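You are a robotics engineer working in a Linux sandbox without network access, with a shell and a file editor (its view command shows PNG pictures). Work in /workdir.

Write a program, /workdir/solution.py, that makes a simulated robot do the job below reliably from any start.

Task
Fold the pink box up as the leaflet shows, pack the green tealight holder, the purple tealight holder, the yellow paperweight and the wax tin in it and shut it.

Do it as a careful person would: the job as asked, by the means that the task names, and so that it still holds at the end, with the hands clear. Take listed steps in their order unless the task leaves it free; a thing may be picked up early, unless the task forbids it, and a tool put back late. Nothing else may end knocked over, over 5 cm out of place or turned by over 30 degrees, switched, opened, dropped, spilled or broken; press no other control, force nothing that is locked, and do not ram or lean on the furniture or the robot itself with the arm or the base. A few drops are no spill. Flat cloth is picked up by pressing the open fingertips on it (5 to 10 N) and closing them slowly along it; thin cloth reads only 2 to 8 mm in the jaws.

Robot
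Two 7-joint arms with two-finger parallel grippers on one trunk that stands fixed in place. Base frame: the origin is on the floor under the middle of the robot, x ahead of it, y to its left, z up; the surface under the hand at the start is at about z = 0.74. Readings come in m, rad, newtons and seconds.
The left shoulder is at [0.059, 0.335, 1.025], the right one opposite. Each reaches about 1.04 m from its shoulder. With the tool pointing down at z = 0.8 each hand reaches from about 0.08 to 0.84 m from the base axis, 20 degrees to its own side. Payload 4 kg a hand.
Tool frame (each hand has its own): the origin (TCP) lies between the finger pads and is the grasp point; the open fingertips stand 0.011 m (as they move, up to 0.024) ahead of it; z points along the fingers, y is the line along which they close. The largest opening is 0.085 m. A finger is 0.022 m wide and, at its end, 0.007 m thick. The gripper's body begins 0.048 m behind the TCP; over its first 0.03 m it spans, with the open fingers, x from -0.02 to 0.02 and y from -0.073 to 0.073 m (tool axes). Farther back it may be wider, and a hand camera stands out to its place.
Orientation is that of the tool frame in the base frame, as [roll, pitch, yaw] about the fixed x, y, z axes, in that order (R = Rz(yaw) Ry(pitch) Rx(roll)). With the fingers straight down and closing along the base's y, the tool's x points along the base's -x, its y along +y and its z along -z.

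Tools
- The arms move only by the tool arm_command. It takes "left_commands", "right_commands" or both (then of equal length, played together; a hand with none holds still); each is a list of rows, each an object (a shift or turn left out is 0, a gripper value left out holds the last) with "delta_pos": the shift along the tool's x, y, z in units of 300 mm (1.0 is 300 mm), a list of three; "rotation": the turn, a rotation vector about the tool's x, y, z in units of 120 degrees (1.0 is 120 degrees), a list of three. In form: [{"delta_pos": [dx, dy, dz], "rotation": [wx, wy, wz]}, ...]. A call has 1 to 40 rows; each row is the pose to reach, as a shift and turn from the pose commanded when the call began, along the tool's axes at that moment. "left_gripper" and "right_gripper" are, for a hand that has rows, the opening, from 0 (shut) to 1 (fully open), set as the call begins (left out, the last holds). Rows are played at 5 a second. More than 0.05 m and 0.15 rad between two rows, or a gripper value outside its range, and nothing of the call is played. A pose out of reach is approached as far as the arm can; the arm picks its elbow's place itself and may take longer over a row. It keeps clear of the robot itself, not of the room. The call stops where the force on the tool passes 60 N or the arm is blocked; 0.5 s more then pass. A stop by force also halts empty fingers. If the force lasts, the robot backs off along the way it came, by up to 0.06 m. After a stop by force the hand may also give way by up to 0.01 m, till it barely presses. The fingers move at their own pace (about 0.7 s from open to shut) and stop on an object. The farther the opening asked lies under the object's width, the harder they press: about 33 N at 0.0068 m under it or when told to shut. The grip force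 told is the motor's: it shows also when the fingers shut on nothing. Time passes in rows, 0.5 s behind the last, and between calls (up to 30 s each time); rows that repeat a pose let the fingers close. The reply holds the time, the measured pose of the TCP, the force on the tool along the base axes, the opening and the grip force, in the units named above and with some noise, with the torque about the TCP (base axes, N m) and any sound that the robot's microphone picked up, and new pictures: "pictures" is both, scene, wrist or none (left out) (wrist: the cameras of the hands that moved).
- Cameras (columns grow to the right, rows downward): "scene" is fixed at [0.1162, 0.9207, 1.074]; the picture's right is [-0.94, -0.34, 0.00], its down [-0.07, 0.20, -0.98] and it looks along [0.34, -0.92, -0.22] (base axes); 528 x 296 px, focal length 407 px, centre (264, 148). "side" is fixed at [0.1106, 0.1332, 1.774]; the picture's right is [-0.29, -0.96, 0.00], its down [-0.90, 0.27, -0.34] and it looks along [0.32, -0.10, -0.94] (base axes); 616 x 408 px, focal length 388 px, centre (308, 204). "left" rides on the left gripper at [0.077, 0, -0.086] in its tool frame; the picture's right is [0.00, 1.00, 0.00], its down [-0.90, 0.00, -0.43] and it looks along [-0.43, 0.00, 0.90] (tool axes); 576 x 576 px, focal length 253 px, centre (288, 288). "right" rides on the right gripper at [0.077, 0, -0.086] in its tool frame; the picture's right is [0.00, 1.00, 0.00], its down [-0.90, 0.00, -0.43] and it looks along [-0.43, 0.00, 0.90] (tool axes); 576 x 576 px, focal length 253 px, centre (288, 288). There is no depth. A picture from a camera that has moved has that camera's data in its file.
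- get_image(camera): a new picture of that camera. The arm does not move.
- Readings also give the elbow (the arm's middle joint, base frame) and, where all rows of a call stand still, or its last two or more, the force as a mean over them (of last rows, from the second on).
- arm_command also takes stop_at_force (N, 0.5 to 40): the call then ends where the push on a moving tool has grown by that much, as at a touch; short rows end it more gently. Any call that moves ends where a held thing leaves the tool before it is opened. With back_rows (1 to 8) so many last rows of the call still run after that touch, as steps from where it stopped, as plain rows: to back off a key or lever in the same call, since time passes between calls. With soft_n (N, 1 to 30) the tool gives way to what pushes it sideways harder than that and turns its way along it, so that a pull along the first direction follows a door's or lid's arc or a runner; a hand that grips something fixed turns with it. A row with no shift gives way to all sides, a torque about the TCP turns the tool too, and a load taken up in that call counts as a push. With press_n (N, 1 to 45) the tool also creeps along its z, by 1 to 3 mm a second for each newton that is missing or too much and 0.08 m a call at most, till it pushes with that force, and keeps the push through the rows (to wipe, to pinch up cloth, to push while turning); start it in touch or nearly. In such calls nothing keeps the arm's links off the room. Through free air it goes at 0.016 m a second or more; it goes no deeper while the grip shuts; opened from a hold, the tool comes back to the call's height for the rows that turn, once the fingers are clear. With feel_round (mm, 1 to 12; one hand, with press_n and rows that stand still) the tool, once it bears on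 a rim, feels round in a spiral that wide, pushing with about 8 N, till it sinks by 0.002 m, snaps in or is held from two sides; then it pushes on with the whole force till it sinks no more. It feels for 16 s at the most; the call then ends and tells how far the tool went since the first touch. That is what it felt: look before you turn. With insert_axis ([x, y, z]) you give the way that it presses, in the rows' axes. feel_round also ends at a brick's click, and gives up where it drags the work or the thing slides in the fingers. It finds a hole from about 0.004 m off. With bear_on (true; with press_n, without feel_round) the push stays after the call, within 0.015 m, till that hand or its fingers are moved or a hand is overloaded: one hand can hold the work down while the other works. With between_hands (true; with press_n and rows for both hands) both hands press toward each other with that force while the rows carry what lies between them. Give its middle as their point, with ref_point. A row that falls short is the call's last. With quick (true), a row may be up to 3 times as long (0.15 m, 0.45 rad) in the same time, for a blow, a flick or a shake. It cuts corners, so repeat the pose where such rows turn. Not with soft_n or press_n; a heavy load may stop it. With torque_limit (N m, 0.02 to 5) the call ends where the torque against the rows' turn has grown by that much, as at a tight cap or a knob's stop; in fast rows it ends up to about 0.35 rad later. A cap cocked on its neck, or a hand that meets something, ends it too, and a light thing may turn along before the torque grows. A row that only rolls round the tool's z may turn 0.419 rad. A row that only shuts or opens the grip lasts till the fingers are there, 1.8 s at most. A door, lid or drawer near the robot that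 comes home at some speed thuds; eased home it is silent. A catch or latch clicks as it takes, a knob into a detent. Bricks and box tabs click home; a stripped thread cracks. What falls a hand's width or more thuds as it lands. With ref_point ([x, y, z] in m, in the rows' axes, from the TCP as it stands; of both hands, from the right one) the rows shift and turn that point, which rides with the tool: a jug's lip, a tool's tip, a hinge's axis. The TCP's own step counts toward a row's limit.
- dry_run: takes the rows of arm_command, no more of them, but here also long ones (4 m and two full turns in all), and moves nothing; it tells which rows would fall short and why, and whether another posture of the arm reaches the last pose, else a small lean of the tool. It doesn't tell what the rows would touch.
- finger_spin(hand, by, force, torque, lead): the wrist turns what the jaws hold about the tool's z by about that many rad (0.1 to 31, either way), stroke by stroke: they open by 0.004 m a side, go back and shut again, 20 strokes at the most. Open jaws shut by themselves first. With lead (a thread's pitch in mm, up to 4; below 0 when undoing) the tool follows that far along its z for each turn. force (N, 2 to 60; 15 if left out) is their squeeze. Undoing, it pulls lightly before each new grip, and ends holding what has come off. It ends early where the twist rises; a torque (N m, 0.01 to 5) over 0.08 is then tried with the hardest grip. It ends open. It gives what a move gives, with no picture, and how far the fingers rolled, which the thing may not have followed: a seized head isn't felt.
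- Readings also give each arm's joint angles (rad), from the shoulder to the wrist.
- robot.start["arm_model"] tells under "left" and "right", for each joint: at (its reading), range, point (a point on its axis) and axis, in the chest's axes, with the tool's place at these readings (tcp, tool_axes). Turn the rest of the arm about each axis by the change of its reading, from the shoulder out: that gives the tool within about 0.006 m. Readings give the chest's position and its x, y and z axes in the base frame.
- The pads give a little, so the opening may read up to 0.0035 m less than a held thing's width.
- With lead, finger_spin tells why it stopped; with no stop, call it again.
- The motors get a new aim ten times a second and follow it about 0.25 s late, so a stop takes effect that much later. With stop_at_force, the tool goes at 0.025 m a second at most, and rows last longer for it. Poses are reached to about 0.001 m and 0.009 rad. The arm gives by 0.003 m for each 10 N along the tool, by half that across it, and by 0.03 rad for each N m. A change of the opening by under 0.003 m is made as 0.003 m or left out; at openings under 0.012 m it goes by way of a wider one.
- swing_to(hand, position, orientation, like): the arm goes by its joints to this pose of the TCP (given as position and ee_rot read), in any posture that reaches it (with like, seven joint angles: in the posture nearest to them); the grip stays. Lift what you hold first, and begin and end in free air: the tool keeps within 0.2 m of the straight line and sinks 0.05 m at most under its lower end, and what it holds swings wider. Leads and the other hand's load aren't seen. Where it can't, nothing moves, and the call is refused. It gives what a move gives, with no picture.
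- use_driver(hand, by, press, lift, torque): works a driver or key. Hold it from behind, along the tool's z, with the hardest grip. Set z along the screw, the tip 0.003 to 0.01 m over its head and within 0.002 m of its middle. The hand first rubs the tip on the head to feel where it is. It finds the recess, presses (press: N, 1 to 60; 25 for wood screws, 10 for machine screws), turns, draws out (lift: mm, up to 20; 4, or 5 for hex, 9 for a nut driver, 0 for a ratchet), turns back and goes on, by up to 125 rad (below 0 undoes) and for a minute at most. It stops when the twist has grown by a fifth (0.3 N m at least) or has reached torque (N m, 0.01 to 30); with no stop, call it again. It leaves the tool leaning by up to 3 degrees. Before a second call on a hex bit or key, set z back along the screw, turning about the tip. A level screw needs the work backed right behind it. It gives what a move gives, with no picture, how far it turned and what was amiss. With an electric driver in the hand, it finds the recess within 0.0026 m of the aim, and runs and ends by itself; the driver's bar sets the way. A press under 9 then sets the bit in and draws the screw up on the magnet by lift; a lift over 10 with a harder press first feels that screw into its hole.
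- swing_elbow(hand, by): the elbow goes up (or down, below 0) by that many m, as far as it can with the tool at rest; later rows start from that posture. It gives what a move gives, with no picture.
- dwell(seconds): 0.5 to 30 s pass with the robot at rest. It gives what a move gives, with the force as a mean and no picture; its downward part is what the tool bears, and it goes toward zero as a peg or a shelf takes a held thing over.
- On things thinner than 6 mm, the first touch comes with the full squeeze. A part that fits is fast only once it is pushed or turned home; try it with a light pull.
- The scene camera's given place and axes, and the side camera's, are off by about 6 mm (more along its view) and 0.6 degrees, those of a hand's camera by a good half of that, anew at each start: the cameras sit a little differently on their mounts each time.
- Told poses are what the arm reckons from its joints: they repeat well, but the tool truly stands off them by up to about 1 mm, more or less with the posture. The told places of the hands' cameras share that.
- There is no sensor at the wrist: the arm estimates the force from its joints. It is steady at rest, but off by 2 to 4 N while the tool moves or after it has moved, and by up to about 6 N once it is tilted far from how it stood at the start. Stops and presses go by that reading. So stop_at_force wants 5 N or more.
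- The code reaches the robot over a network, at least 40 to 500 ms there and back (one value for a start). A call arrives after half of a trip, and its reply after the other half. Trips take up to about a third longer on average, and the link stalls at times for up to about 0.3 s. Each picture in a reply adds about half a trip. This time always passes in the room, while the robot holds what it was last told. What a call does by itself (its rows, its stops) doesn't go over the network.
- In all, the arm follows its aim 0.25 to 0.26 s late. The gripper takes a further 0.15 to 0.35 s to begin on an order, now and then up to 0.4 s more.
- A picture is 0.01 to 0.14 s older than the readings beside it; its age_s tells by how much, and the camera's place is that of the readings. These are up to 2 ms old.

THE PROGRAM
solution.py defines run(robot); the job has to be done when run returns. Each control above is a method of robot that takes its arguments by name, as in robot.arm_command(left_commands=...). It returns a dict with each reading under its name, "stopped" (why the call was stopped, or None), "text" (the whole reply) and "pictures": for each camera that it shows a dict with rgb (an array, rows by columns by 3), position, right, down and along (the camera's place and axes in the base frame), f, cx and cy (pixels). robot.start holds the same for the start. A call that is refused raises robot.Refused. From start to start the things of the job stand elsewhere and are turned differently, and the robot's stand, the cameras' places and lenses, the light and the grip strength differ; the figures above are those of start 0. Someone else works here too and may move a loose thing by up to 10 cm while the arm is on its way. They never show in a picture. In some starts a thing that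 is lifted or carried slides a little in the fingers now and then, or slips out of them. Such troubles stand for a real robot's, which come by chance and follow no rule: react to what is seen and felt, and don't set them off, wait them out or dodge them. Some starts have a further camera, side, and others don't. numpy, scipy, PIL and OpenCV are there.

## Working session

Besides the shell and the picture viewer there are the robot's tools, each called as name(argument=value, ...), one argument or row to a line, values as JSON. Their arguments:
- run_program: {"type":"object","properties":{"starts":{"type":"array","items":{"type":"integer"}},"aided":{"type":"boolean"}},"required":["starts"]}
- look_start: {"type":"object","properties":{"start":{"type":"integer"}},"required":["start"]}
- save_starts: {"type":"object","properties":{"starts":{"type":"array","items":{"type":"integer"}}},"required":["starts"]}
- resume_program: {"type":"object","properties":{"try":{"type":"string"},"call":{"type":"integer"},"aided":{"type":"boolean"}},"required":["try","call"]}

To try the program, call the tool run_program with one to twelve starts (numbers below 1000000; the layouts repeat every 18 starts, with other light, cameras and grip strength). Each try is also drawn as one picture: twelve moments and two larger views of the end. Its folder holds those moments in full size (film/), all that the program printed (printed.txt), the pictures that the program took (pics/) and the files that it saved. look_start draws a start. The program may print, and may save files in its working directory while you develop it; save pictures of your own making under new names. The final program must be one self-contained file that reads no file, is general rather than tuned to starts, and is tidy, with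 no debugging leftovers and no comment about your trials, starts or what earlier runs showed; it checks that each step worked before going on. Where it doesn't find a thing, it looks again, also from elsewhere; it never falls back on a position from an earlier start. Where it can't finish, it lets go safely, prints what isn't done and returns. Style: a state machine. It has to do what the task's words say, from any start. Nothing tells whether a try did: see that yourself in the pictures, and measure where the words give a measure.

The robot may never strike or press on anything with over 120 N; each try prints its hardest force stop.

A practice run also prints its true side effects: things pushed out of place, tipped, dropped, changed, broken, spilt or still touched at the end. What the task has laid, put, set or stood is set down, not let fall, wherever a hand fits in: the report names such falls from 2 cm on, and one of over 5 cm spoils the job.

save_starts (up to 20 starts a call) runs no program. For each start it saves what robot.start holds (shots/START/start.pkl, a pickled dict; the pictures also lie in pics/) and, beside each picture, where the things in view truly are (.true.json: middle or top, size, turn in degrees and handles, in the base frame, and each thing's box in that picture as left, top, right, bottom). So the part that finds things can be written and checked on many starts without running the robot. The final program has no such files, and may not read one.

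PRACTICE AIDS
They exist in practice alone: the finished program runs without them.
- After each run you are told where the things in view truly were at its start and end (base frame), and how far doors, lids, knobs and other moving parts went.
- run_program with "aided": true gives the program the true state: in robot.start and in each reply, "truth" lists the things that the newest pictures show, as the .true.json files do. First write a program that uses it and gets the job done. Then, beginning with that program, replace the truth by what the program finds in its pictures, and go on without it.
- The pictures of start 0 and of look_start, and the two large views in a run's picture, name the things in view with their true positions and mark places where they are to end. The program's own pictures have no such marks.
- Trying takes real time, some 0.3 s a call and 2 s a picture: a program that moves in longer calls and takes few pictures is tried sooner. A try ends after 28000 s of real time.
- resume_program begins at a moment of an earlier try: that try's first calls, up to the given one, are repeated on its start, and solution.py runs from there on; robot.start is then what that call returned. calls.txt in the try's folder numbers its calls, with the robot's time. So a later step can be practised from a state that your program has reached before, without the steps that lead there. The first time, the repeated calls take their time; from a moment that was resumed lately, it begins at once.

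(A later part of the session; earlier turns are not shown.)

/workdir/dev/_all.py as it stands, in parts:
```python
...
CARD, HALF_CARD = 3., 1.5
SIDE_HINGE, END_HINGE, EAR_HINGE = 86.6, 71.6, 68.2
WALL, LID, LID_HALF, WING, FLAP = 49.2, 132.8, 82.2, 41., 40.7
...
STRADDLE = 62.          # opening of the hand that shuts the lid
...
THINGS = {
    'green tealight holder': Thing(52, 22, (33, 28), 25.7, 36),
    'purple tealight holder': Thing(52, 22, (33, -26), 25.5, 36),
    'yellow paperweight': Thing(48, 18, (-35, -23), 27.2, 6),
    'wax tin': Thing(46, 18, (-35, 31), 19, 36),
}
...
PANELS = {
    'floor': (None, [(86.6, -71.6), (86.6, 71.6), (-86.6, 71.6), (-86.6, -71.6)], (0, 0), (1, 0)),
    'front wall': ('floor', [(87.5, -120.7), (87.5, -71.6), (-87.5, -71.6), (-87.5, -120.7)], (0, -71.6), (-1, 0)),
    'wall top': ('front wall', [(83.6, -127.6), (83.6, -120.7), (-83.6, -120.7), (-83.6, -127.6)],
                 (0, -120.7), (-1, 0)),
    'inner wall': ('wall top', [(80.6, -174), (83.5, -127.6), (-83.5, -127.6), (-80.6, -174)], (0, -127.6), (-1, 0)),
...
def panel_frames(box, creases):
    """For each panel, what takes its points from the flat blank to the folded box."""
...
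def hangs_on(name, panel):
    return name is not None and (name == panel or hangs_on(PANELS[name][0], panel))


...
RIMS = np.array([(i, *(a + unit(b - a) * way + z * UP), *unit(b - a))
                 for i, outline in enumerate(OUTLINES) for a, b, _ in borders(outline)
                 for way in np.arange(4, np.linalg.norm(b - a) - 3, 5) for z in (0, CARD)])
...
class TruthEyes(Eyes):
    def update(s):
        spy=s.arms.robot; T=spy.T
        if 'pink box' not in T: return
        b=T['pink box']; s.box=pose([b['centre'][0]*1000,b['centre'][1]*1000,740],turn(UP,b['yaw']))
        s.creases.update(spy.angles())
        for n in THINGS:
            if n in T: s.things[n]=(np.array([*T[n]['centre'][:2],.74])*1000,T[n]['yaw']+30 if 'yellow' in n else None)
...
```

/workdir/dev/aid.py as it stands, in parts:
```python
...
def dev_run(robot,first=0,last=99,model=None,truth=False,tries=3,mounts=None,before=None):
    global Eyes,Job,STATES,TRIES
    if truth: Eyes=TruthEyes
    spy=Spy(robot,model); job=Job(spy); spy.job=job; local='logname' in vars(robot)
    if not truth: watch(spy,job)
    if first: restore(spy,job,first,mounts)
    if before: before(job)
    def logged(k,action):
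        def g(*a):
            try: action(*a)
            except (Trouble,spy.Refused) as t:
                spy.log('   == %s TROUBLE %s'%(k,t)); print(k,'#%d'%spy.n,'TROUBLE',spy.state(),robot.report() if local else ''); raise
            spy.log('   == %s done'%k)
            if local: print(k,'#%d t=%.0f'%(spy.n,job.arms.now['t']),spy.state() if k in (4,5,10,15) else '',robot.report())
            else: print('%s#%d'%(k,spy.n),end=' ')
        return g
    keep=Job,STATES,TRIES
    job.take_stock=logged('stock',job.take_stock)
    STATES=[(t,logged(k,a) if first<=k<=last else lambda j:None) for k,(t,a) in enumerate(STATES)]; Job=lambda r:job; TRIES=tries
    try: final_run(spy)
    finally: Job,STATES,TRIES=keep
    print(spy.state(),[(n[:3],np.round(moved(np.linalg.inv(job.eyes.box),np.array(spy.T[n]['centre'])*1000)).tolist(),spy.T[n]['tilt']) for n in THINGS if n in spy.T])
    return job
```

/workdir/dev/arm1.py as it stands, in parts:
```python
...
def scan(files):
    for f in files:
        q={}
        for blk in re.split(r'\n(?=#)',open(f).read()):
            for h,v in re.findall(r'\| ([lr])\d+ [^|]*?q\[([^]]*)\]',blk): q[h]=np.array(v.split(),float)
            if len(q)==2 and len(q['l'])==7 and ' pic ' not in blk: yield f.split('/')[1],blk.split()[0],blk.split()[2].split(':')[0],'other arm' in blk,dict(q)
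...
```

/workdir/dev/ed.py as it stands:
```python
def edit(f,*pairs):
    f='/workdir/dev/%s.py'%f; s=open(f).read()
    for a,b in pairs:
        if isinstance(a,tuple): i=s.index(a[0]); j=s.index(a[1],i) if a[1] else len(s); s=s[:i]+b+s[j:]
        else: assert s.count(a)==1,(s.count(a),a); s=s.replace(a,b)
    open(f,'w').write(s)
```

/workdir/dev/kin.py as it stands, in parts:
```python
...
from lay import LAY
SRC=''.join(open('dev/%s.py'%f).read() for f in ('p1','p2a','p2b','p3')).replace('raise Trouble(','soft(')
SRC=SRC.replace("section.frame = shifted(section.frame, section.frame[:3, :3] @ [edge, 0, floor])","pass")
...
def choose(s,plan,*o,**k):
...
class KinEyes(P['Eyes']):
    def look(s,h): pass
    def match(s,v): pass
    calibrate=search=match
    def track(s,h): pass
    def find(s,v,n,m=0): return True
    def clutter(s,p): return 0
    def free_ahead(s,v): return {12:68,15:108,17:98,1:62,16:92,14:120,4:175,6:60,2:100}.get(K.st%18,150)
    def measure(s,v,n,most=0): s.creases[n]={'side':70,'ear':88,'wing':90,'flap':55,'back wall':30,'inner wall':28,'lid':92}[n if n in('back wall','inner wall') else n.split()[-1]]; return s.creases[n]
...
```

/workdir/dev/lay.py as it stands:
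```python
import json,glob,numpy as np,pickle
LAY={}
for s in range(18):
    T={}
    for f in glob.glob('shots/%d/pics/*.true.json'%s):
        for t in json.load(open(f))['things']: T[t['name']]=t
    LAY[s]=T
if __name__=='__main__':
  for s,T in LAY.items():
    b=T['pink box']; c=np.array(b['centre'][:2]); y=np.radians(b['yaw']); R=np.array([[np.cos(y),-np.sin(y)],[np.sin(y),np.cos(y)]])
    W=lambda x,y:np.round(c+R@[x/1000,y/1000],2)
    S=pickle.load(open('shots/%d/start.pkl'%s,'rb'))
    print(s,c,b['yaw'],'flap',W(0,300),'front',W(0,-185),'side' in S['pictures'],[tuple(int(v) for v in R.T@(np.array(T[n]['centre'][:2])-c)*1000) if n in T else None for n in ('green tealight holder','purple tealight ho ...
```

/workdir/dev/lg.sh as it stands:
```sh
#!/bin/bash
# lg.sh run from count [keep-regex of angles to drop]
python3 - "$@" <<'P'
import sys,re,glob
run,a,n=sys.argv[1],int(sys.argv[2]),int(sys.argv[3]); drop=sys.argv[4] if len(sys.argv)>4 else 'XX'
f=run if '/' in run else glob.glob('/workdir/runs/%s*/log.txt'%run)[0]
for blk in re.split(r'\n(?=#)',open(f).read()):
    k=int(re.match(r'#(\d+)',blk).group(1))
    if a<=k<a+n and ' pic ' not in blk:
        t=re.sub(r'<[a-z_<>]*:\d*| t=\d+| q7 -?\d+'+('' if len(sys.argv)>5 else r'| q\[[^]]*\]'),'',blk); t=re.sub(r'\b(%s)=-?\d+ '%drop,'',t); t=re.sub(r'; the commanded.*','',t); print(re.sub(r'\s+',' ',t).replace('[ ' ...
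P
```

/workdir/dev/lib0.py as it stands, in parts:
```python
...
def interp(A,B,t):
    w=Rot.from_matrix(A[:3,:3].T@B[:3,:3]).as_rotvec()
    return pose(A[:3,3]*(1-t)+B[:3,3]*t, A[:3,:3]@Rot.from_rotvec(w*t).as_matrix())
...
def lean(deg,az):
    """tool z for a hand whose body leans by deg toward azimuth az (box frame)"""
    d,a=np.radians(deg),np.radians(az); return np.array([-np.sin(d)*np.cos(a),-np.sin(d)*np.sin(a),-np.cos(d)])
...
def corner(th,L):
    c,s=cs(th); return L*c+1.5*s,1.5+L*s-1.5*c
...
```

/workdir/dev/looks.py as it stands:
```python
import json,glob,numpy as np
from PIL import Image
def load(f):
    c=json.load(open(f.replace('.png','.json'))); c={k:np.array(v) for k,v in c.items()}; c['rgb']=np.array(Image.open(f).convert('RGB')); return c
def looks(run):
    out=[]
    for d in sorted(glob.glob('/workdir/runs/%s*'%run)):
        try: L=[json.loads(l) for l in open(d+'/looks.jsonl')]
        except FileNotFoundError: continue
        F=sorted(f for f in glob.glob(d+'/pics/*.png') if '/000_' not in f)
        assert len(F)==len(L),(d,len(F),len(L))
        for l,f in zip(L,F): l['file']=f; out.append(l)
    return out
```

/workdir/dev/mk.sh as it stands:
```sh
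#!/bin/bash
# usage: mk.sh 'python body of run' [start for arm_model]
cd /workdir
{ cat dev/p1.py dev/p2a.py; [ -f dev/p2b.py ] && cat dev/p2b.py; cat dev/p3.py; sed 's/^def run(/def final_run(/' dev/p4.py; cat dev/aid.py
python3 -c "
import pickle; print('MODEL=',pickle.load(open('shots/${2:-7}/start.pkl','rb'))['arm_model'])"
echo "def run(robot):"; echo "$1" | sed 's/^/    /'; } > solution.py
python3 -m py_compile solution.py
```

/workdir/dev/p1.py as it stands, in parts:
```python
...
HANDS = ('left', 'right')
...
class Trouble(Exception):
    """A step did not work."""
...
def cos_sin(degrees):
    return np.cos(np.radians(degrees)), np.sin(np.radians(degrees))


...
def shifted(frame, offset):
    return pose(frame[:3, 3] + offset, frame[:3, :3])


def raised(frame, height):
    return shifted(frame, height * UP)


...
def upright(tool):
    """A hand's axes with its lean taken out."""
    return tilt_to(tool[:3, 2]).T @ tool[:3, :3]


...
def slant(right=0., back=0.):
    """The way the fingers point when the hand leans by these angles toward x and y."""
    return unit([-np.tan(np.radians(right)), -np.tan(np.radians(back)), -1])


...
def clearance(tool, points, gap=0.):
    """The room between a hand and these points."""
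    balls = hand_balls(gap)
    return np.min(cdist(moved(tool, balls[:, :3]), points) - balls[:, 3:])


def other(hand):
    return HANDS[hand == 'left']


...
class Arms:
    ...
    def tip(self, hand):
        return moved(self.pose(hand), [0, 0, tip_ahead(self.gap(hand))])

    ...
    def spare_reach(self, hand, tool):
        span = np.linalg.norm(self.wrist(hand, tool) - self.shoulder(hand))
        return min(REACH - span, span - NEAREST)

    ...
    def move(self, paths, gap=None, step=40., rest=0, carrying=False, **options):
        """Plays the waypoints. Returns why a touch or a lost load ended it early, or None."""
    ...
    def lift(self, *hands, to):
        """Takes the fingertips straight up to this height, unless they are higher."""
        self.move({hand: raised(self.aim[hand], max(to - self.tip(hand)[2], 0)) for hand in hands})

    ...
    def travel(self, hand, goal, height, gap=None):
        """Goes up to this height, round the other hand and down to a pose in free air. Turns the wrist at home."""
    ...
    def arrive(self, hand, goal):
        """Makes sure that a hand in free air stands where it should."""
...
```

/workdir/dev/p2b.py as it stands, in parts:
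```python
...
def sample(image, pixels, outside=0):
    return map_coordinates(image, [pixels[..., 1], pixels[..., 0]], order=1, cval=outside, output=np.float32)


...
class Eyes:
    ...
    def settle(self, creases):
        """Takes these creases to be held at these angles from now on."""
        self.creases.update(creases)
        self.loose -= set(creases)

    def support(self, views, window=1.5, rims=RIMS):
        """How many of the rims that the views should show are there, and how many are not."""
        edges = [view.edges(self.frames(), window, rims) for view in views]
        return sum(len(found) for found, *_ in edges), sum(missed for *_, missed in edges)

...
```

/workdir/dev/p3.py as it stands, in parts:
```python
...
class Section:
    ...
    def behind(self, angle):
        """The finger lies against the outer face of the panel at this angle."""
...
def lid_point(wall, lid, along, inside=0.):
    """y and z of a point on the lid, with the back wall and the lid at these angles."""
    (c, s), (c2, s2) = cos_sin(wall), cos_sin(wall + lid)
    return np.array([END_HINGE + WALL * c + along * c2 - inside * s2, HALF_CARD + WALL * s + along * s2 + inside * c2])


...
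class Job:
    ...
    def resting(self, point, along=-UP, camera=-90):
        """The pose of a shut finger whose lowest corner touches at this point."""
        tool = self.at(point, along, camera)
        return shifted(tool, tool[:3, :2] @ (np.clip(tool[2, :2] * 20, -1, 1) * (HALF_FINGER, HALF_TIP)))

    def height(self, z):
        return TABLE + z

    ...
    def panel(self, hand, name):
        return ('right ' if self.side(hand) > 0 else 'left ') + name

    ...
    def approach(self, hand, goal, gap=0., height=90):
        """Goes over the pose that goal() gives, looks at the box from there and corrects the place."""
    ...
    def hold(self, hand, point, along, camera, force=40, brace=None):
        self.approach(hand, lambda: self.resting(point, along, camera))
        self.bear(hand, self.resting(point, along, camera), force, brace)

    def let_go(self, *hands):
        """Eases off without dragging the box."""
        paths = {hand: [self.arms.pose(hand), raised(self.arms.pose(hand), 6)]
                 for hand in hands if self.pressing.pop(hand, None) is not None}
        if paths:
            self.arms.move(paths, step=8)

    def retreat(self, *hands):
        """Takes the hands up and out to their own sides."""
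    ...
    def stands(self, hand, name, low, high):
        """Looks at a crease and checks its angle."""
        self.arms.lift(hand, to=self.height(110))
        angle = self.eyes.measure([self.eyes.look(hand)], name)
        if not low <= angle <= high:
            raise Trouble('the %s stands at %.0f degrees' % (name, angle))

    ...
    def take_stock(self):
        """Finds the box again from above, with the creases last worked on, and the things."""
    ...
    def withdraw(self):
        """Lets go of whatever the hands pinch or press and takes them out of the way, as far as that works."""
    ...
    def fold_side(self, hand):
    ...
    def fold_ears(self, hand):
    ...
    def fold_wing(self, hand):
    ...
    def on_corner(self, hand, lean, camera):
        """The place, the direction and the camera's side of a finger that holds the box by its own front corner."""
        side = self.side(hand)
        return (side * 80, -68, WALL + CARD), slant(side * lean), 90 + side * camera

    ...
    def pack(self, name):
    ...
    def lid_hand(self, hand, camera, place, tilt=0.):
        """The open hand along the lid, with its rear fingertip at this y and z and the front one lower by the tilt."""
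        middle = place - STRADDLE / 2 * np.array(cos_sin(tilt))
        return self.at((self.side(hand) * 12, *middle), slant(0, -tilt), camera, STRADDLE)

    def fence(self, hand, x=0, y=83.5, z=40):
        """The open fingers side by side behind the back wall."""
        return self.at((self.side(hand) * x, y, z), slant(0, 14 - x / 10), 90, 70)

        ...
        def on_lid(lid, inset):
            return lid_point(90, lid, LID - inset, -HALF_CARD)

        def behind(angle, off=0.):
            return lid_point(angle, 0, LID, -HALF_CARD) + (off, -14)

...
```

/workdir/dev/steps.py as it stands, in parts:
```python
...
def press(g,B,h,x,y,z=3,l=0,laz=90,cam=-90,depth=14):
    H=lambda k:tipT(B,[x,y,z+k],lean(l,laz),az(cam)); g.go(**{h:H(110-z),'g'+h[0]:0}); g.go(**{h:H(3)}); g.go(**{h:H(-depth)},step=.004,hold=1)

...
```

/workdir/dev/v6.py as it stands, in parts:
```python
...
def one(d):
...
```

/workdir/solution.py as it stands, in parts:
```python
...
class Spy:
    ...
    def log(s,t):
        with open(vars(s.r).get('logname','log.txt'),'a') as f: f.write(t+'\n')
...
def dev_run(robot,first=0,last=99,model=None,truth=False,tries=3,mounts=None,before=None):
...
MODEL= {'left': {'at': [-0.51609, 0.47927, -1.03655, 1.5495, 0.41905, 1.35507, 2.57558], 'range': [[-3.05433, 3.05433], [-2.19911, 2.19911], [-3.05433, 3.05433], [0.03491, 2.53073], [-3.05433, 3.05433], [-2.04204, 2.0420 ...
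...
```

```bash
cd /workdir; dev/lg.sh /workdir/runs/047_start2/log.txt 152 42 'Ls|Rs|LF|RF|LB|RB' | cut -c1-200; echo; grep -n -B22 -A12 "TROUBLE" runs/047_start3/log.txt | grep -v "^[0-9]*-      " | sed -E 's/ q\[[^]]*\]//; s/Ls=.*Rw=[0-9]*//' | cut -c1-200
```

```text
#152 lock_front:1121 | r1 [18.4 71.3 60.6] F[0 -1 0] g85.3 top=1 in=30 [0.408, -0.064, 0.741] -102.0 0
#153 lock_front:1122 | r7 [1.7 70.6 39.5] F[-2 0 15] g87.1 top=1 in=30 [0.408, -0.064, 0.741] -102.0 0
#154 lift:324 | l1 [-47.8 -69.6 82.8] F[1 0 -1] g0.0 top=1 in=30 [0.408, -0.064, 0.741] -102.0 0
#155 circle:382 | l5 [-33.1 -191.7 87.8] F[2 1 0] g0.0 top=1 in=30 [0.408, -0.064, 0.741] -102.0 0
#156 lock_front:1126 | l2 [-32.1 -190.5 8.3] F[2 1 -1] g0.0 top=1 in=30 [0.408, -0.064, 0.741] -102.0 0
#157 lock_front:1127 | l34 [-32.4 -29.6 31.5] F[1 3 4] g0.0 fw=88 top=12 in=121 [0.409, -0.064, 0.741] -102.0 0
#158 let_go:875 | r2 [2.6 71.8 43.8] F[-2 1 1] g85.7 fw=88 top=10 in=121 [0.409, -0.064, 0.741] -102.0 0 ! stopped in row 2 (right hand): the held thing left the tool
#159 let_go:875 | r1 [2.6 70. 44. ] F[-2 1 1] g85.7 fw=88 top=9 in=122 [0.409, -0.064, 0.741] -102.0 0
#160 lift:324 | r2 [2.3 70.7 98.7] F[-2 0 -1] g85.3 fw=88 top=9 in=122 [0.408, -0.064, 0.741] -102.0 0
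#161 circle:382 | r10 [258.2 62. 204.1] F[-2 0 -1] g85.3 fw=88 top=8 in=122 [0.408, -0.064, 0.741] -102.0 0
#162 swing_to right fw=88 top=8 in=122 [0.407, -0.064, 0.741] -102.0 0
#163 circle:382 | r9 [54.9 -51.5 99.2] F[-2 2 1] g61.9 fw=88 top=8 in=122 [0.407, -0.063, 0.741] -102.0 0
#165 approach:850 | r1 [54.7 -51.7 100.6] F[-2 0 0] g61.9 fw=88 top=8 in=122 [0.407, -0.063, 0.741] -102.0 0
#166 seat_tabs:1139 | r5 [54.8 -51.6 9.1] F[-2 1 1] g61.9 fw=88 top=8 in=122 [0.406, -0.063, 0.741] -102.0 0
#167 seat_tabs:1141 | r4 [55.2 -53.4 9.2] F[-2 1 -1] g43.9 fw=89 top=8 in=122 [0.407, -0.063, 0.741] -101.0 0
#168 seat_tabs:1141 | r4 [54.5 -58.3 9.5] F[-1 0 0] g33.1 fw=90 top=17 in=128 bw=-1 [0.408, -0.063, 0.743] -102.0 1
#169 seat_tabs:1141 | r4 [55. -63.8 9.3] F[-2 2 -2] g18.7 fw=90 top=41 in=125 [0.41, -0.066, 0.742] -103.0 0
#170 seat_tabs:1143 | l6 [-32.2 -63.4 72.2] F[1 1 0] g0.0 fw=90 top=45 in=123 [0.412, -0.066, 0.742] -103.0 0
#171 seat_tabs:1145 | r8 [55. -65.6 9.5] F[-2 1 -2] g9.4 fw=91 top=58 in=122 [0.413, -0.066, 0.742] -102.0 1
#172 seat_tabs:1150 | r1 [55.2 -66.8 9.5] F[-2 1 -2] g9.4 fw=91 top=58 in=122 [0.412, -0.066, 0.742] -102.0 1
#173 bear:857 | l1 [-32.2 -64. 63.6] F[1 1 1] g0.0 fw=91 top=58 in=121 [0.412, -0.066, 0.742] -102.0 1
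#174 bear:859 | l6 [-32.3 -64.2 54.6] F[2 4 19] g0.0 fw=90 top=59 in=121 [0.412, -0.066, 0.743] -102.0 1
#175 bear:864 | l4 [-32.3 -64.1 54.2] F[2 3 40] g0.0 fw=90 top=60 in=120 [0.412, -0.066, 0.742] -102.0 1
#176 grip:320 | r4 [55.3 -66.4 9.7] F[-1 0 -1] g10.4 fw=90 top=70 in=109 [0.412, -0.066, 0.742] -102.0 1
#177 grip:320 | r4 [55.3 -66.6 9.9] F[0 1 -1] g14.0 fw=90 top=70 in=109 [0.412, -0.066, 0.742] -102.0 1
#178 grip:320 | r4 [54.3 -66.6 10. ] F[-1 1 -2] g10.4 fw=90 top=70 in=109 [0.411, -0.066, 0.742] -102.0 1
#179 let_go:875 | l4 [-32.4 -61.5 60.7] F[2 1 -1] g0.0 fw=90 top=69 in=111 [0.411, -0.065, 0.742] -102.0 0
#180 seat_tabs:1163 | r4 [54.3 -64.1 9.7] F[-1 1 -2] g25.2 fw=89 top=54 in=106 [0.407, -0.065, 0.741] -103.0 0
#181 seat_tabs:1145 | r8 [54.5 -65.8 9.2] F[-3 2 -2] g9.4 fw=90 top=59 in=120 [0.413, -0.065, 0.742] -102.0 0
#182 seat_tabs:1150 | r1 [54.5 -65.8 9.2] F[-3 2 -2] g9.4 fw=90 top=59 in=120 [0.413, -0.065, 0.742] -102.0 0
#183 bear:857 | l1 [-31.3 -64. 63.4] F[2 1 -1] g0.0 fw=90 top=59 in=120 [0.412, -0.065, 0.742] -102.0 0
#184 bear:859 | l6 [-32.2 -64.1 54.4] F[2 4 19] g0.0 fw=90 top=60 in=120 [0.411, -0.065, 0.742] -102.0 1
#185 bear:864 | l4 [-32.3 -64.3 54.1] F[1 4 42] g0.0 fw=90 top=61 in=119 [0.411, -0.065, 0.743] -102.0 1
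#186 grip:320 | r4 [54.6 -67.2 9.8] F[-3 1 -2] g9.7 fw=90 top=89 in=92 bw=-1 [0.411, -0.065, 0.742] -102.0 1 ! heard: click, click
#187 let_go:875 | l4 [-32.1 -61.8 59.2] F[2 1 -2] g0.0 fw=90 top=89 in=92 [0.412, -0.065, 0.742] -102.0 0
#188 seat_tabs:1160 | r4 [54.8 -64.3 9.5] F[-4 0 -2] g40.0 fw=89 top=87 in=92 [0.413, -0.065, 0.742] -102.0 0
#189 lift:324 | r3 [55.2 -64.5 89.6] F[-2 1 -2] g40.0 fw=89 top=87 in=92 [0.413, -0.065, 0.742] -102.0 0
#190 lift:324 | l2 [-32.4 -61. 99.8] F[1 0 -1] g0.0 | r2 [54.3 -64.1 100.2] F[-2 1 -1] g40.0 fw=89 top=87 in=92 [0.413, -0.065, 0.742] -102.0 0
#191 go_home:332 | l14 [-262.2 -43.7 191.3] F[1 1 0] g0.0 | r14 [257.2 64. 192.5] F[-1 2 -1] g40.0 fw=89 top=87 in=92 [0.413, -0.065, 0.742] -102.0 0 == 5 done
#192 swing_to left fw=89 top=87 in=92 [0.413, -0.065, 0.742] -102.0 0
#193 swing_to right fw=89 top=87 in=92 [0.413, -0.065, 0.742] -102.0 0

699-#337 t=673 lift:324<retreat:883<pack:1324 | r1 [ 32.8 -24.9 110.1] F[3 0 1] g56.4
701-#338 t=676 go_home:332<retreat:884<pack:1324 | r12 [259.1  74.8 195.2] F[0 1 1] g56.4
703-   == 12 done
704-#339 t=678 circle:382<travel:371<reach_for:1366 | r10 [170.1 264.9  79.3] F[0 1 0] g65.6
706-#340 pic right  [0.368, 0.024, 0.741] -95.0 0
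707-   V find yel [-0.9 -0.4]
708-#341 t=680 reach_for:1372<pack:1292<<lambda>:1466 | r2 [170.4 266.2  33.9] F[2 1 0] g65.6
710-#342 t=680 pack:1293<<lambda>:1466<g:1589 | r2 [169.7 266.2  11.5] F[1 1 2] g65.6
712-#343 t=683 pack:1294<<lambda>:1466<g:1589 | r6 [169.8 266.3   8.1] F[1 1 2] g49.0
714-#344 t=686 carry:1298<pack:1306<<lambda>:1466 | r15 [187.8  54.2  41.9] F[0 2 0] g39.4
716-   ! stopped in row 13 (right hand): the held thing left the tool; the commanded pose is now the measured one
717-#345 t=686 pack:1319<<lambda>:1466<g:1589 | r1 [188.2  53.9  42.2] F[-1  1  1] g39.4
719-#346 t=688 grip:320<pack:1320<<lambda>:1466 | r4 [188.2  54.   44.3] F[-1  1  1] g52.4
721:   == 13 TROUBLE the yellow paperweight is not between the fingers
722-#347 t=689 lift:324<withdraw:939<final_run:1482 | l1 [-268.6   26.1  194.9] F[-1 -1  1] g56.4
724-#348 t=690 lift:324<retreat:883<withdraw:941 | l1 [-268.7   26.1  194.9] F[-1 -1  1] g56.4
726-#349 t=691 go_home:332<retreat:884<withdraw:941 | l1 [-268.2   27.   195.2] F[-1 -1  0] g56.4
728-#350 t=692 lift:324<withdraw:939<final_run:1482 | r2 [187.9  54.3 100.2] F[0 0 1] g52.4
730-#351 t=692 lift:324<retreat:883<withdraw:941 | r1 [188.   54.1  99.9] F[0 0 1] g52.4
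732-#352 t=694 go_home:332<retreat:884<withdraw:941 | r6 [259.2  75.2 194.2] F[2 2 2] g52.4
```

```bash
cd /workdir; cat > /tmp/e1.py <<'E'
import sys; sys.path.insert(0,'dev')
from ed import edit
edit('p2b',
("""            light = median_filter(sample(view.light, pixels), 7)
            table = (light > .85 * np.maximum.accumulate(light)) & (sample(view.bare, pixels) > .3)
""","""            light, bare = (median_filter(sample(image, pixels), 13, mode='nearest') for image in (view.light, view.bare))
            table = (light > .85 * np.maximum.accumulate(light)) & (bare > .3)
"""),
("""        before, scores = (self.box, dict(self.creases)), {}
        for angle in np.arange(0, most, np.degrees(3 / lever)):
            self.creases[name] = angle
            scores[angle] = np.dot(self.support(views, 5), (1, -2))
        self.creases[name] = max(scores, key=scores.get)
        self.loose.add(name)
""","""        before = self.box, dict(self.creases)
        self.scan(views, {name: np.arange(0, 130, np.degrees(3 / lever))})
"""),
("""    def measure(self, views, name, most=130):
        \"\"\"The angle of a crease: the one at which the views show most of the rims that hang on it.\"\"\"
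""","""    def scan(self, views, choices):
        \"\"\"Sets some creases to those of the angles to choose from at which the views show most of the rims.\"\"\"
        def score(angles):
            self.creases.update(zip(choices, angles))
            return np.dot(self.support(views, 5), (1, -2))

        self.creases.update(zip(choices, max(product(*choices.values()), key=score)))
        self.loose.update(choices)

    def measure(self, views, name):
        \"\"\"The angle of a crease. Checks that the views show the rims that hang on it there.\"\"\"
"""))
edit('p3',
("""                for name in self.bent:
                    eyes.measure(views, name)
""","""                if 'lid' in self.bent:
                    eyes.scan(views, {'back wall': range(20, 95, 7), 'lid': range(-3, 97, 3)})
                for name in self.bent:
                    eyes.measure(views, name)
"""),
("""            with suppress(Trouble, arms.robot.Refused):
                self.let_go(hand)
                arms.lift(hand, to=self.height(100))
            with suppress(Trouble, arms.robot.Refused):
                self.retreat(hand)
""","""            top = next((z for z in (230, 180, 140) if arms.spare_reach(hand, raised(arms.aim[hand], self.height(z)
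                                                                                    - arms.tip(hand)[2])) > 0), 100)
            for step in (self.let_go, partial(arms.lift, to=self.height(top)), arms.go_home):
                with suppress(Trouble, arms.robot.Refused):
                    step(hand)
"""),
("""        side, name = self.side(hand), self.panel(hand, 'wing')
""","""        side, name = self.side(hand), self.panel(hand, 'wing')
        if self.eyes.creases[name] > 84:
            return
"""),
("""    def on_corner(self, hand, lean, camera):
        \"\"\"The place, the direction and the camera's side of a finger that holds the box by its own front corner.\"\"\"
        side = self.side(hand)
        return (side * 80, -68, WALL + CARD), slant(side * lean), 90 + side * camera
""","""    def on_front(self, hand, x, lean, camera):
        \"\"\"The place, the direction and the camera's side of a finger that holds the box by its front wall.\"\"\"
        side = self.side(hand)
        return (side * x, -68, WALL + CARD), slant(side * lean[0], lean[1]), 90 + side * camera
"""),
("[self.resting(*self.on_corner(other(hand), 20, holder_camera))]}","[self.resting(*self.on_front(other(hand), 80, (20, 0), holder_camera))]}"),
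("self.hold(other(hand), *self.on_corner(other(hand), 20, holder_camera), brace=90)","self.hold(other(hand), *self.on_front(other(hand), 80, (20, 0), holder_camera), brace=90)"),
("""        self.eyes.loose.add('lid')
        self.stands(hand, 'back wall', 22, 55)
""","""        self.eyes.loose.add('lid')
        self.stands(hand, 'back wall', 22, 55)
"""),
(("    def shut_lid(self):",None),'''    def plan_shutting(self, catch):
        """The hand that shuts the lid, its camera's side and first tilt, and how the other one holds the box clear of the lid."""
        swept = np.vstack([placed(panel_frames(self.eyes.box, {**self.eyes.creases, 'back wall': 90, 'lid': lid}), ON_LID)
                           for lid in (16, 24, 32)])
        stances = [stance for stance in product((64, 78), ((26, -10), (33, 0), (33, -10), (20, -20)),
                                                (-135, -120, -150, -180, -90))
                   if min(clearance(self.resting(*self.on_front(hand, *stance)), swept) for hand in HANDS) > 12]

        def plan(tilt, stance, hand, camera):
            first = self.lid_hand(hand, camera, catch, tilt)
            yield {hand: [first, raised(first, 80)] + [self.lid_hand(hand, camera, on_lid(lid, 16)) for lid in (0, 32)],
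                   other(hand): [self.resting(*self.on_front(other(hand), *stance))]}
            yield {hand: [self.lid_hand(hand, camera, on_lid(lid, 40)) for lid in (32, 75)],
                   other(hand): [self.fence(other(hand), x, 105, 60) for x in (0, 140)]}

        return self.arms.choose(plan, (0, 12), stances, HANDS, (0, 180))

    def shut_lid(self):
        """One hand draws the lid over, holds it with the rear finger and tucks the flap in with the front one."""
        arms, eyes = self.arms, self.eyes
        wall, lid = eyes.creases['back wall'], eyes.creases['lid']
        catch = behind_lid(wall, lid) + (14, 0)
        tilt, stance, hand, camera = self.plan_shutting(catch)
        helper, self.bent = other(hand), ['lid', 'flap']

        def follow(places, tilt=0., **options):
            arms.move({hand: [self.lid_hand(hand, camera, place, tilt) for place in places]}, **options)

        if wall + lid < 115:
            self.hold(helper, *self.on_front(helper, *stance), 22)
        self.approach(hand, lambda: self.lid_hand(hand, camera, catch, tilt), STRADDLE, catch[1] + 80)
        path = [self.lid_hand(hand, camera, behind_lid(angle, lid), np.interp(angle, [30, 80], [tilt, 0]))
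                for angle in np.arange(wall - 2, min(90, 120 - lid), 2.5)]
        follow([catch], tilt)
        arms.move({hand: path + [self.lid_hand(hand, camera, on_lid(angle, 16))
                                 for angle in (8, 16, 24, 32) if angle > min(lid, 30)]}, step=12)
        self.go_behind(helper)
        if wall + lid < 115:
            eyes.creases.update({'back wall': 90, 'lid': 28})
            eyes.match([eyes.look(hand)])
        arms.move({helper: self.fence(helper)}, step=8)
        follow([on_lid(angle, 16) for angle in np.linspace(37, 66.5, 7)])
        follow([on_lid(66.5, 44)], step=7)
        follow([tucking(23.5)], 4, step=4, rest=1)
        follow([tucking(slope) for slope in range(22, 7, -2)], 4, rest=1)
        for _ in range(3):
            follow([(STRADDLE - 69, WALL + CARD + 11)], 2, step=3, rest=2)
            follow([(STRADDLE - 69, WALL + CARD - 4)], -5, step=3, rest=2)
            if arms.tip(hand)[2] < self.height(WALL + CARD + 3):
                break
        else:
            raise Trouble('the lid does not go down')
        eyes.creases.update({'back wall': 89, 'lid': 92, 'flap': 88})
        arms.move({hand: raised(arms.aim[hand], 20)}, step=5)
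        arms.move({hand: raised(arms.aim[hand], 50), helper: self.fence(helper, y=105)})
        arms.lift(hand, to=self.height(110))
        eyes.track(hand)
        self.stands(hand, 'lid', 84, 110)
        self.retreat(*HANDS)

    def go_behind(self, hand):
        """Takes the holding hand round the box and stands its open fingers a little behind the back wall."""
        arms = self.arms
        self.let_go(hand)
        away = shifted(arms.aim[hand], self.eyes.box[:3, :3] @ (self.side(hand) * 40, -5, 30))
        arms.move({hand: away})
        arms.travel(hand, self.fence(hand, 140, 105, 60), self.height(85), 70)
        arms.move({hand: [self.fence(hand, 0, 105, 60), self.fence(hand, y=105)]})
        arms.arrive(hand, self.fence(hand, y=105))
'''),
("""def flap_point(slope, flap, along):
    \"\"\"y and z of a point on the outside of the flap, with the back wall up and the lid this far open.\"\"\"
    c, s = cos_sin(180 - slope + flap)
    return lid_point(90, 90 - slope, LID) + along * np.array([c, s]) + HALF_CARD * np.array([s, -c])
""","""def on_lid(lid, inset):
    \"\"\"The point on the lid's outside this far from its end, with the back wall up.\"\"\"
    return lid_point(90, lid, LID - inset, -HALF_CARD)


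def behind_lid(wall, lid):
    \"\"\"Where an upright finger takes the lid's end from behind.\"\"\"
    y, z = lid_point(wall, lid, LID, -HALF_CARD)
    return np.array([y, max(z - 14, WALL + 12)])


def tucking(slope):
    \"\"\"Where the rear finger holds the lid this far open while the front one keeps the flap upright.\"\"\"
    y = lid_point(90, 90 - slope, LID)[0] + STRADDLE
    return np.array([y, WALL + CARD + (END_HINGE - y) * np.tan(np.radians(slope))])
"""))
edit('p2a',("""def placed(frames""","""def rims_on(name):
    \"\"\"The rims that move with a panel.\"\"\"
    return RIMS[np.array([hangs_on(panel, name) for panel in PANELS])[RIMS[:, 0].astype(int)]]


def placed(frames"""))
edit('p2b',("rims = RIMS[np.array([hangs_on(panel, name) for panel in PANELS])[RIMS[:, 0].astype(int)]]","rims = rims_on(name)"))
edit('p3',("'lid': lid}), ON_LID)","'lid': lid}),\n                                  rims_on('lid'))"))
edit('p1',("from functools import lru_cache","from functools import lru_cache, partial"))
E
python3 /tmp/e1.py; sed -i 's/    def track(s,h): pass/    def track(s,h): pass\n    def scan(s,v,c): pass/; s/6:60,2:100}/6:80,2:100,5:94,3:134}/' dev/kin.py; time M=10 OMP_NUM_THREADS=1 python3 dev/kin.py 15 16; python3 dev/v6.py 047 046 2>&1 | grep free
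```

```text
runs/047_start3 free 134 134
runs/047_start5 free 24 100
runs/047_start6 free 82 82
runs/046_start0 free 20 20
runs/046_start7 free 114 116
runs/047_start0 free 20 20
runs/047_start2 free 100 100
runs/046_start1 free 20 20
runs/046_start4 free 166 166
runs/046_start5 free 24 96multiprocessing.pool.RemoteTraceback: 
"""
Traceback (most recent call last):
  File "/workdir/dev/kin.py", line 122, in go
    for k,(title,action) in enumerate(P['STATES']):
                                      ~^^^^^^^^^^
KeyError: 'STATES'
"""

The above exception was the direct cause of the following exception:

Traceback (most recent call last):
  File "/workdir/dev/kin.py", line 133, in <module>
    for r in p.imap(partial(go,first=int(sys.argv[1]),last=int(sys.argv[2])),list(map(int,sys.argv[3:])) or range(18)): print(r,flush=True)
             ~~~~~~^^^^^^^^^^^^^^^^^^^^^^^^^^^^^^^^^^^^^^^^^^^^^^^^^^^^^^^^^^^^^^^^^^^^^^^^^^^^^^^^^^^^^^^^^^^^^^^^^^^
KeyError: 'STATES'

real	0m3.240s
user	0m2.795s
sys	0m0.214s
```

```bash
cd /workdir; sed -i "s/('p1','p2a','p2b','p3'))/('p1','p2a','p2b','p3','p4'))/" dev/kin.py; head -12 dev/loc.py; time M=14 OMP_NUM_THREADS=1 python3 dev/kin.py 15 16
```

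```text
import sys,os,pickle,time; sys.path.insert(0,'dev')
import sim
from sim import *
from lay import LAY
SRC=''.join(open('dev/%s.py'%f).read() for f in ('p1','p2a','p2b','p3','p4','aid')).replace('def run(','def final_run('); open('dev/_all.py','w').write(SRC)
P={}; exec(compile(SRC,'dev/_all.py','exec'),P)
P['Arms'].compliance=lambda s,h: np.eye(3)*.53
def fk(M,q):
    R=np.eye(3);t=np.zeros(3);Pt=[];A=[]
    for p,a,d in zip(M['P'],M['A'],q-M['q0']):
        Pt.append(R@p+t);A.append(R@a);r=cv2.Rodrigues(a*d)[0];t=R@(p-r@p)+t;R=R@r
    return R@M['tcp']+t,R@np.array(M['tool_axes']).T,np.array(Pt),np.array(A)multiprocessing.pool.RemoteTraceback: 
"""
Traceback (most recent call last):
  File "/workdir/dev/kin.py", line 122, in go
    for k,(title,action) in enumerate(P['STATES']):
                                      ~^^^^^^^^^^
KeyError: 'STATES'
"""

The above exception was the direct cause of the following exception:

Traceback (most recent call last):
  File "/workdir/dev/kin.py", line 133, in <module>
    for r in p.imap(partial(go,first=int(sys.argv[1]),last=int(sys.argv[2])),list(map(int,sys.argv[3:])) or range(18)): print(r,flush=True)
             ~~~~~~^^^^^^^^^^^^^^^^^^^^^^^^^^^^^^^^^^^^^^^^^^^^^^^^^^^^^^^^^^^^^^^^^^^^^^^^^^^^^^^^^^^^^^^^^^^^^^^^^^^
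KeyError: 'STATES'

real	0m2.950s
user	0m2.822s
sys	0m0.149s
```

```bash
cd /workdir; cat > dev/p4.py <<'E'


TRIES = 4
# what to do, how, and how many states to go back when it fails
STATES = [
    ('find the box and the things', Job.survey, 0),
    ('fold up one side', lambda job: job.fold_side('left'), 0),
    ('fold up the other side', lambda job: job.fold_side('right'), 0),
    ('fold in two ears', lambda job: job.fold_ears('right'), 0),
    ('fold in the other two ears', lambda job: job.fold_ears('left'), 0),
    ('roll the front wall over the ears', Job.lock_front, 0),
    ('bring the lid within reach', Job.draw_nearer, 0),
    ('fold one wing', lambda job: job.fold_wing('left'), 1),
    ('fold the other wing', lambda job: job.fold_wing('right'), 2),
    ('fold the flap', Job.fold_flap, 3),
    ('raise the back wall', Job.raise_back, 0),
    *[('pack the ' + name, lambda job, name=name: job.pack(name), 0) for name in THINGS],
    ('shut the lid', Job.shut_lid, 0),
]


def run(robot):
    job, state, failures, shaken = Job(robot), 0, [0] * len(STATES), False
    while state < len(STATES):
        title, action, back = STATES[state]
        try:
            if shaken:
                job.take_stock()
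            action(job)
            state, shaken = state + 1, False
        except (Trouble, robot.Refused) as trouble:
            print('Could not %s: %s.' % (title, trouble))
            job.withdraw()
            failures[state] += 1
            if failures[state] == TRIES:
                print('Not done: %s.' % '; '.join(entry[0] for entry in STATES[state:]))
                return
            state, shaken = state - back, state > 0
    print('The box is folded, packed and shut.')
E
sed -i 's/for k,(title,action) in enumerate/for k,(title,action,_) in enumerate/' dev/kin.py
sed -i 's/STATES=\[(t,logged(k,a) if first<=k<=last else lambda j:None) for k,(t,a) in enumerate(STATES)\]/STATES=[(t,logged(k,a) if first<=k<=last else lambda j:None,b) for k,(t,a,b) in enumerate(STATES)]/' dev/aid.py
time M=14 OMP_NUM_THREADS=1 python3 dev/kin.py 15 16
```

```text
0 t=792 | drag 0
1 t=794 | drag 20
2 t=809 | drag 0
3 t=811 | drag 80
      15:choice(0, (64, (33, 0), -150), 'right', 0)[45, -15]=9(0.roll=18 0.plo=11) q6=8(bear<hold)
4 t=812 | drag 140
5 t=799 | drag 85
6 t=787 | drag 0
7 t=803 | drag 50
8 t=826 | drag 115
9 t=787 | drag 75
      15:choice(0, (64, (26, -10), -150), 'left', 180)[-15, 45]=14(1.apart=14) arms=144(follow<shut_lid)
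10 t=819 | drag 125
11 t=823 | drag 90
12 t=805 | drag 60
13 t=807 | drag 105
14 t=811 | drag 75
15 t=803 | drag 100
16 t=789 | drag 0
17 t=810 | drag 75
real	3m43.765s
user	6m55.515s
sys	0m0.295s
```

```bash
cd /workdir
cat > dev/rs.sh <<'E'
#!/bin/bash
# rs.sh run first last [extra args]: build a resume solution
m=$(grep -h -o "{'left'.*}" /workdir/runs/$1/log.txt | head -1); s=${1##*start}
/workdir/dev/mk.sh "dev_run(robot,$2,$3,MODEL,mounts=$m$4)" $((s%18))
E
chmod +x dev/rs.sh; dev/rs.sh 047_start0 15 15 ",tries=2"; tail -2 solution.py | cut -c1-200
```

```text
def run(robot):
    dev_run(robot,15,15,MODEL,mounts={'left': [3.47, -0.35, -2.68, 0.17, -0.22, -0.06], 'right': [1.24, -0.36, -0.67, 0.05, -0.04, -0.03]},tries=2)
```

resume_program(
  try="047_start0",
  call=365,
  aided=true,
)

```text
start 0: the program ran to its end; ended at 836 s after 39 calls; force stops 0; side effects: none; picture: runs/048_start0/film.png
truly, at the start (base frame, m): pink box middle [0.583, 0.092, 0.741], turned 104.0 degrees; green tealight holder middle [0.561, 0.36, 0.751], turned -7.0 degrees; pink box inside top [0.581, 0.092, 0.743], turned 104.0 degrees; purple tealight holder middle [0.29, -0.112, 0.751], turned -128.0 degrees; yellow paperweight middle [0.519, -0.205, 0.749], turned -38.0 degrees; wax tin middle [0.362, 0.289, 0.749], turned 115.0 degrees; pink box right back ear middle [0.463, 0.176, 0.741], turned to 0.0 degrees (shut 90.0, open 0.0); pink box left lid wing middle [0.423, -0.052, 0.741], turned to 0.0 degrees (shut 90.0, open 0.0); pink box right side middle [0.556, 0.2, 0.741], turned to 0.0 degrees (shut 90.0, open 0.0); pink box left back ear middle [0.518, -0.039, 0.741], turned to 0.0 degrees (shut 90.0, open 0.0); pink box right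 lid wing middle [0.374, 0.142, 0.741], turned to 0.0 degrees (shut 90.0, open 0.0); pink box lid middle [0.402, 0.046, 0.741], turned to 0.0 degrees (shut 90.0, open 0.0); pink box right front ear middle [0.65, 0.224, 0.741], turned to -0.0 degrees (shut 90.0, open 0.0); pink box back wall middle [0.49, 0.068, 0.741], turned to -0.0 degrees (shut 90.0, open 0.0); pink box lid flap middle [0.318, 0.024, 0.741], turned to 0.0 degrees (shut 90.0, open 0.0); pink box left side middle [0.61, -0.016, 0.741], turned to 0.0 degrees (shut 90.0, open 0.0)
truly, at the end (base frame, m): pink box middle [0.577, 0.089, 0.741], turned 103.0 degrees; green tealight holder middle [0.541, 0.114, 0.754], turned -68.0 degrees; pink box inside top [0.575, 0.088, 0.743], turned 103.0 degrees; purple tealight holder middle [0.599, 0.125, 0.754], turned -116.0 degrees; yellow paperweight middle [0.611, 0.058, 0.752], turned -48.0 degrees; wax tin middle [0.556, 0.046, 0.752], turned 97.0 degrees; pink box left back ear middle [0.524, 0.015, 0.766], turned to 89.5 degrees (shut 90.0, open 0.0); pink box right side middle [0.557, 0.173, 0.766], turned to 89.6 degrees (shut 90.0, open 0.0); pink box right lid wing middle [0.554, 0.167, 0.769], turned to 89.5 degrees (shut 90.0, open 0.0); pink box left lid wing middle [0.592, 0.008, 0.769], turned to 89.5 degrees (shut 90.0, open 0.0); pink box left side middle [0.597, 0.004, 0.766], turned to 89.6 degrees (shut 90.0, open 0.0); pink box right back ear middle [0.497, 0.13, 0.766], turned to 89.5 degrees (shut 90.0, open 0.0); pink box back wall middle [0.507, 0.072, 0.766], turned to 88.1 degrees (shut 90.0, open 0.0); pink box right front ear middle [0.63, 0.16, 0.766], turned to 89.6 degrees (shut 90.0, open 0.0); pink box lid middle [0.571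, 0.087, 0.788], turned to 94.3 degrees (shut 90.0, open 0.0); folded teal t-shirt middle [0.396, -0.445, 0.771], turned -89.0 degrees
truly, parts that move: pink box right back ear turns from 90 (shut) to 0 (open) degrees: 0 at the start, -2.3 to 165.3 on the way, 89.5 at the end; pink box left lid wing turns from 90 (shut) to 0 (open) degrees: 0 at the start, 0 to 172 on the way, 89.5 at the end; pink box right side turns from 90 (shut) to 0 (open) degrees: 0 at the start, 0 to 135.8 on the way, 89.6 at the end; pink box left back ear turns from 90 (shut) to 0 (open) degrees: 0 at the start, -1.2 to 164 on the way, 89.5 at the end; pink box right lid wing turns from 90 (shut) to 0 (open) degrees: 0 at the start, 0 to 172 on the way, 89.5 at the end; pink box lid turns from 90 (shut) to 0 (open) degrees: 0 at the start, -0.1 to 94.3 on the way, 94.3 at the end; pink box right front ear turns from 90 (shut) to 0 (open) degrees: -0 at the start, -2.3 to 161.8 on the way, 89.6 at the end; pink box back wall turns from 90 (shut) to 0 (open) degrees: -0 at the start, -1.3 to 90.5 on the way, 88.1 at the end
15#39 The box is folded, packed and shut.
Ls=90 Rs=90 LF=90 RF=90 LB=90 RB=90 fw=89 top=91 in=89 bw=88 lid=94 flap=86 Lw=90 Rw=90 [0.577, 0.089, 0.741] 103.0 0 [('gre', [32.0, 31.0, 14.0], 0), ('pur', [29.0, -28.0, 14.0], 0), ('yel', [-39.0, -24.0, 12.0], 0), ('wax', [-37.0, 32.0, 12.0], 0)]
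```

```bash
cd /workdir; dev/lg.sh /workdir/runs/048_start0/log.txt 1 45 'Ls|Rs|LF|RF|LB|RB|fw|top|in' | grep -E "bear|follow|shut_lid|go_behind|V " | cut -c1-190; grep "V " runs/048_start0/log.txt
```

```text
#8 bear:878 | r1 [-69.5 -61.5 66.4] F[0 3 1] g0.0 bw=29 flap=56 Lw=90 Rw=90 [0.573, 0.088, 0.741] 104.0 0
#9 bear:880 | r6 [-69.6 -61.6 57.1] F[2 2 12] g0.0 bw=29 flap=56 Lw=90 Rw=90 [0.573, 0.088, 0.741] 104.0 0
#10 bear:885 | r3 [-69.6 -61. 56.8] F[0 2 23] g0.0 bw=29 flap=56 Lw=90 Rw=90 [0.573, 0.088, 0.741] 104.0 0
#15 follow:1441 | l2 [12.4 214.5 75.8] F[-1 -1 0] g62.6 bw=29 flap=56 Lw=90 Rw=90 [0.573, 0.088, 0.741] 104.0 0
#16 shut_lid:1449 | l35 [12.5 -20. 151.1] F[-1 0 2] g62.9 bw=29 lid=31 flap=58 Lw=90 Rw=90 [0.573, 0.088, 0.741] 104.0 0
#18 go_behind:1480 | r2 [-110. -62.1 94.8] F[0 2 0] g0.0 bw=29 lid=31 flap=58 Lw=90 Rw=90 [0.573, 0.088, 0.741] 104.0 0
#22 go_behind:1482 | r5 [-0.8 106. 39.8] F[-1 2 1] g69.7 bw=90 lid=31 flap=58 Lw=90 Rw=90 [0.573, 0.089, 0.741] 104.0 0
#24 shut_lid:1455 | r3 [-1.5 83.9 39.9] F[0 0 1] g69.7 bw=90 lid=31 flap=58 Lw=90 Rw=90 [0.573, 0.089, 0.741] 104.0 0
#25 follow:1441 | l7 [11.6 -66.9 99. ] F[-1 -1 3] g62.9 bw=90 lid=65 flap=58 Lw=90 Rw=90 [0.574, 0.088, 0.741] 104.0 0
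#26 follow:1441 | l4 [12.3 -40.5 88.1] F[-1 -2 2] g62.9 bw=89 lid=67 flap=63 Lw=90 Rw=90 [0.574, 0.088, 0.741] 104.0 0
#27 follow:1441 | l7 [11.9 -20.8 77.1] F[-1 -4 3] g63.2 bw=88 lid=70 flap=108 Lw=90 Rw=90 [0.574, 0.088, 0.741] 104.0 0
#28 follow:1441 | l9 [11.3 -28. 62.7] F[-1 -1 6] g63.9 bw=90 lid=78 flap=108 Lw=90 Rw=90 [0.576, 0.088, 0.741] 104.0 0
#29 follow:1441 | l5 [11.9 -38.1 62.7] F[-1 0 2] g61.9 bw=90 lid=81 flap=96 Lw=90 Rw=90 [0.577, 0.089, 0.741] 103.0 0 ! stopped in row 5 (left hand): the held thing left the tool
#30 follow:1441 | l1 [11.9 -37.9 62.7] F[-1 -1 2] g61.9 bw=90 lid=81 flap=96 Lw=90 Rw=90 [0.577, 0.089, 0.741] 103.0 0
#31 follow:1441 | l6 [11.5 -38.1 52.2] F[-1 -1 3] g61.9 bw=88 lid=94 flap=86 Lw=90 Rw=90 [0.577, 0.089, 0.741] 103.0 0
#32 shut_lid:1468 | l4 [11.9 -37.8 70.4] F[0 -1 0] g61.5 bw=88 lid=94 flap=86 Lw=90 Rw=90 [0.577, 0.089, 0.741] 103.0 0
#33 shut_lid:1469 | l2 [11.4 -36.3 120.6] F[-1 -1 1] g61.5 | r2 [-1.5 105.3 40.4] F[1 2 2] g69.7 bw=88 lid=94 flap=86 Lw=90 Rw=90 [0.577, 0.089, 0.741] 103.0 0
   V match  [1.1 1.2] 0.2 sup(172, 14) top-5 in+6 bw-4 Lw-22
   V find yel [-4.8  2.9]
   V find wax [-6.2  3.5]
   V match  [ 0.9 -1.1] 0.4 sup(190, 0) top-5 in+6
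   V find gre [1.4 3.5]
   V find pur [2.9 4.2]
   V find wax [3.  2.7]
   V match  [-0.5 -0.6] -0.0 sup(166, 8) top-5 in+6 flap+12
   V match  [ 0.1 -1.8] 0.6 sup(118, 18) top-5 in+5
   V measure 93.91002323097057 [ 0.4 -1.8] 0.7 sup(124, 9) top-5 in+5
```

```bash
cd /workdir; python3 - <<'E'
import sys; sys.path.insert(0,'dev')
from ed import edit
edit('p3',("""        self.stands(hand, name, 84, 110)
""","""        self.stands(hand, name, 84, 110)
        self.eyes.settle({name: self.eyes.creases[name]})
"""))
E
dev/mk.sh 'dev_run(robot,tries=2)'
```

```text
(no output)
```

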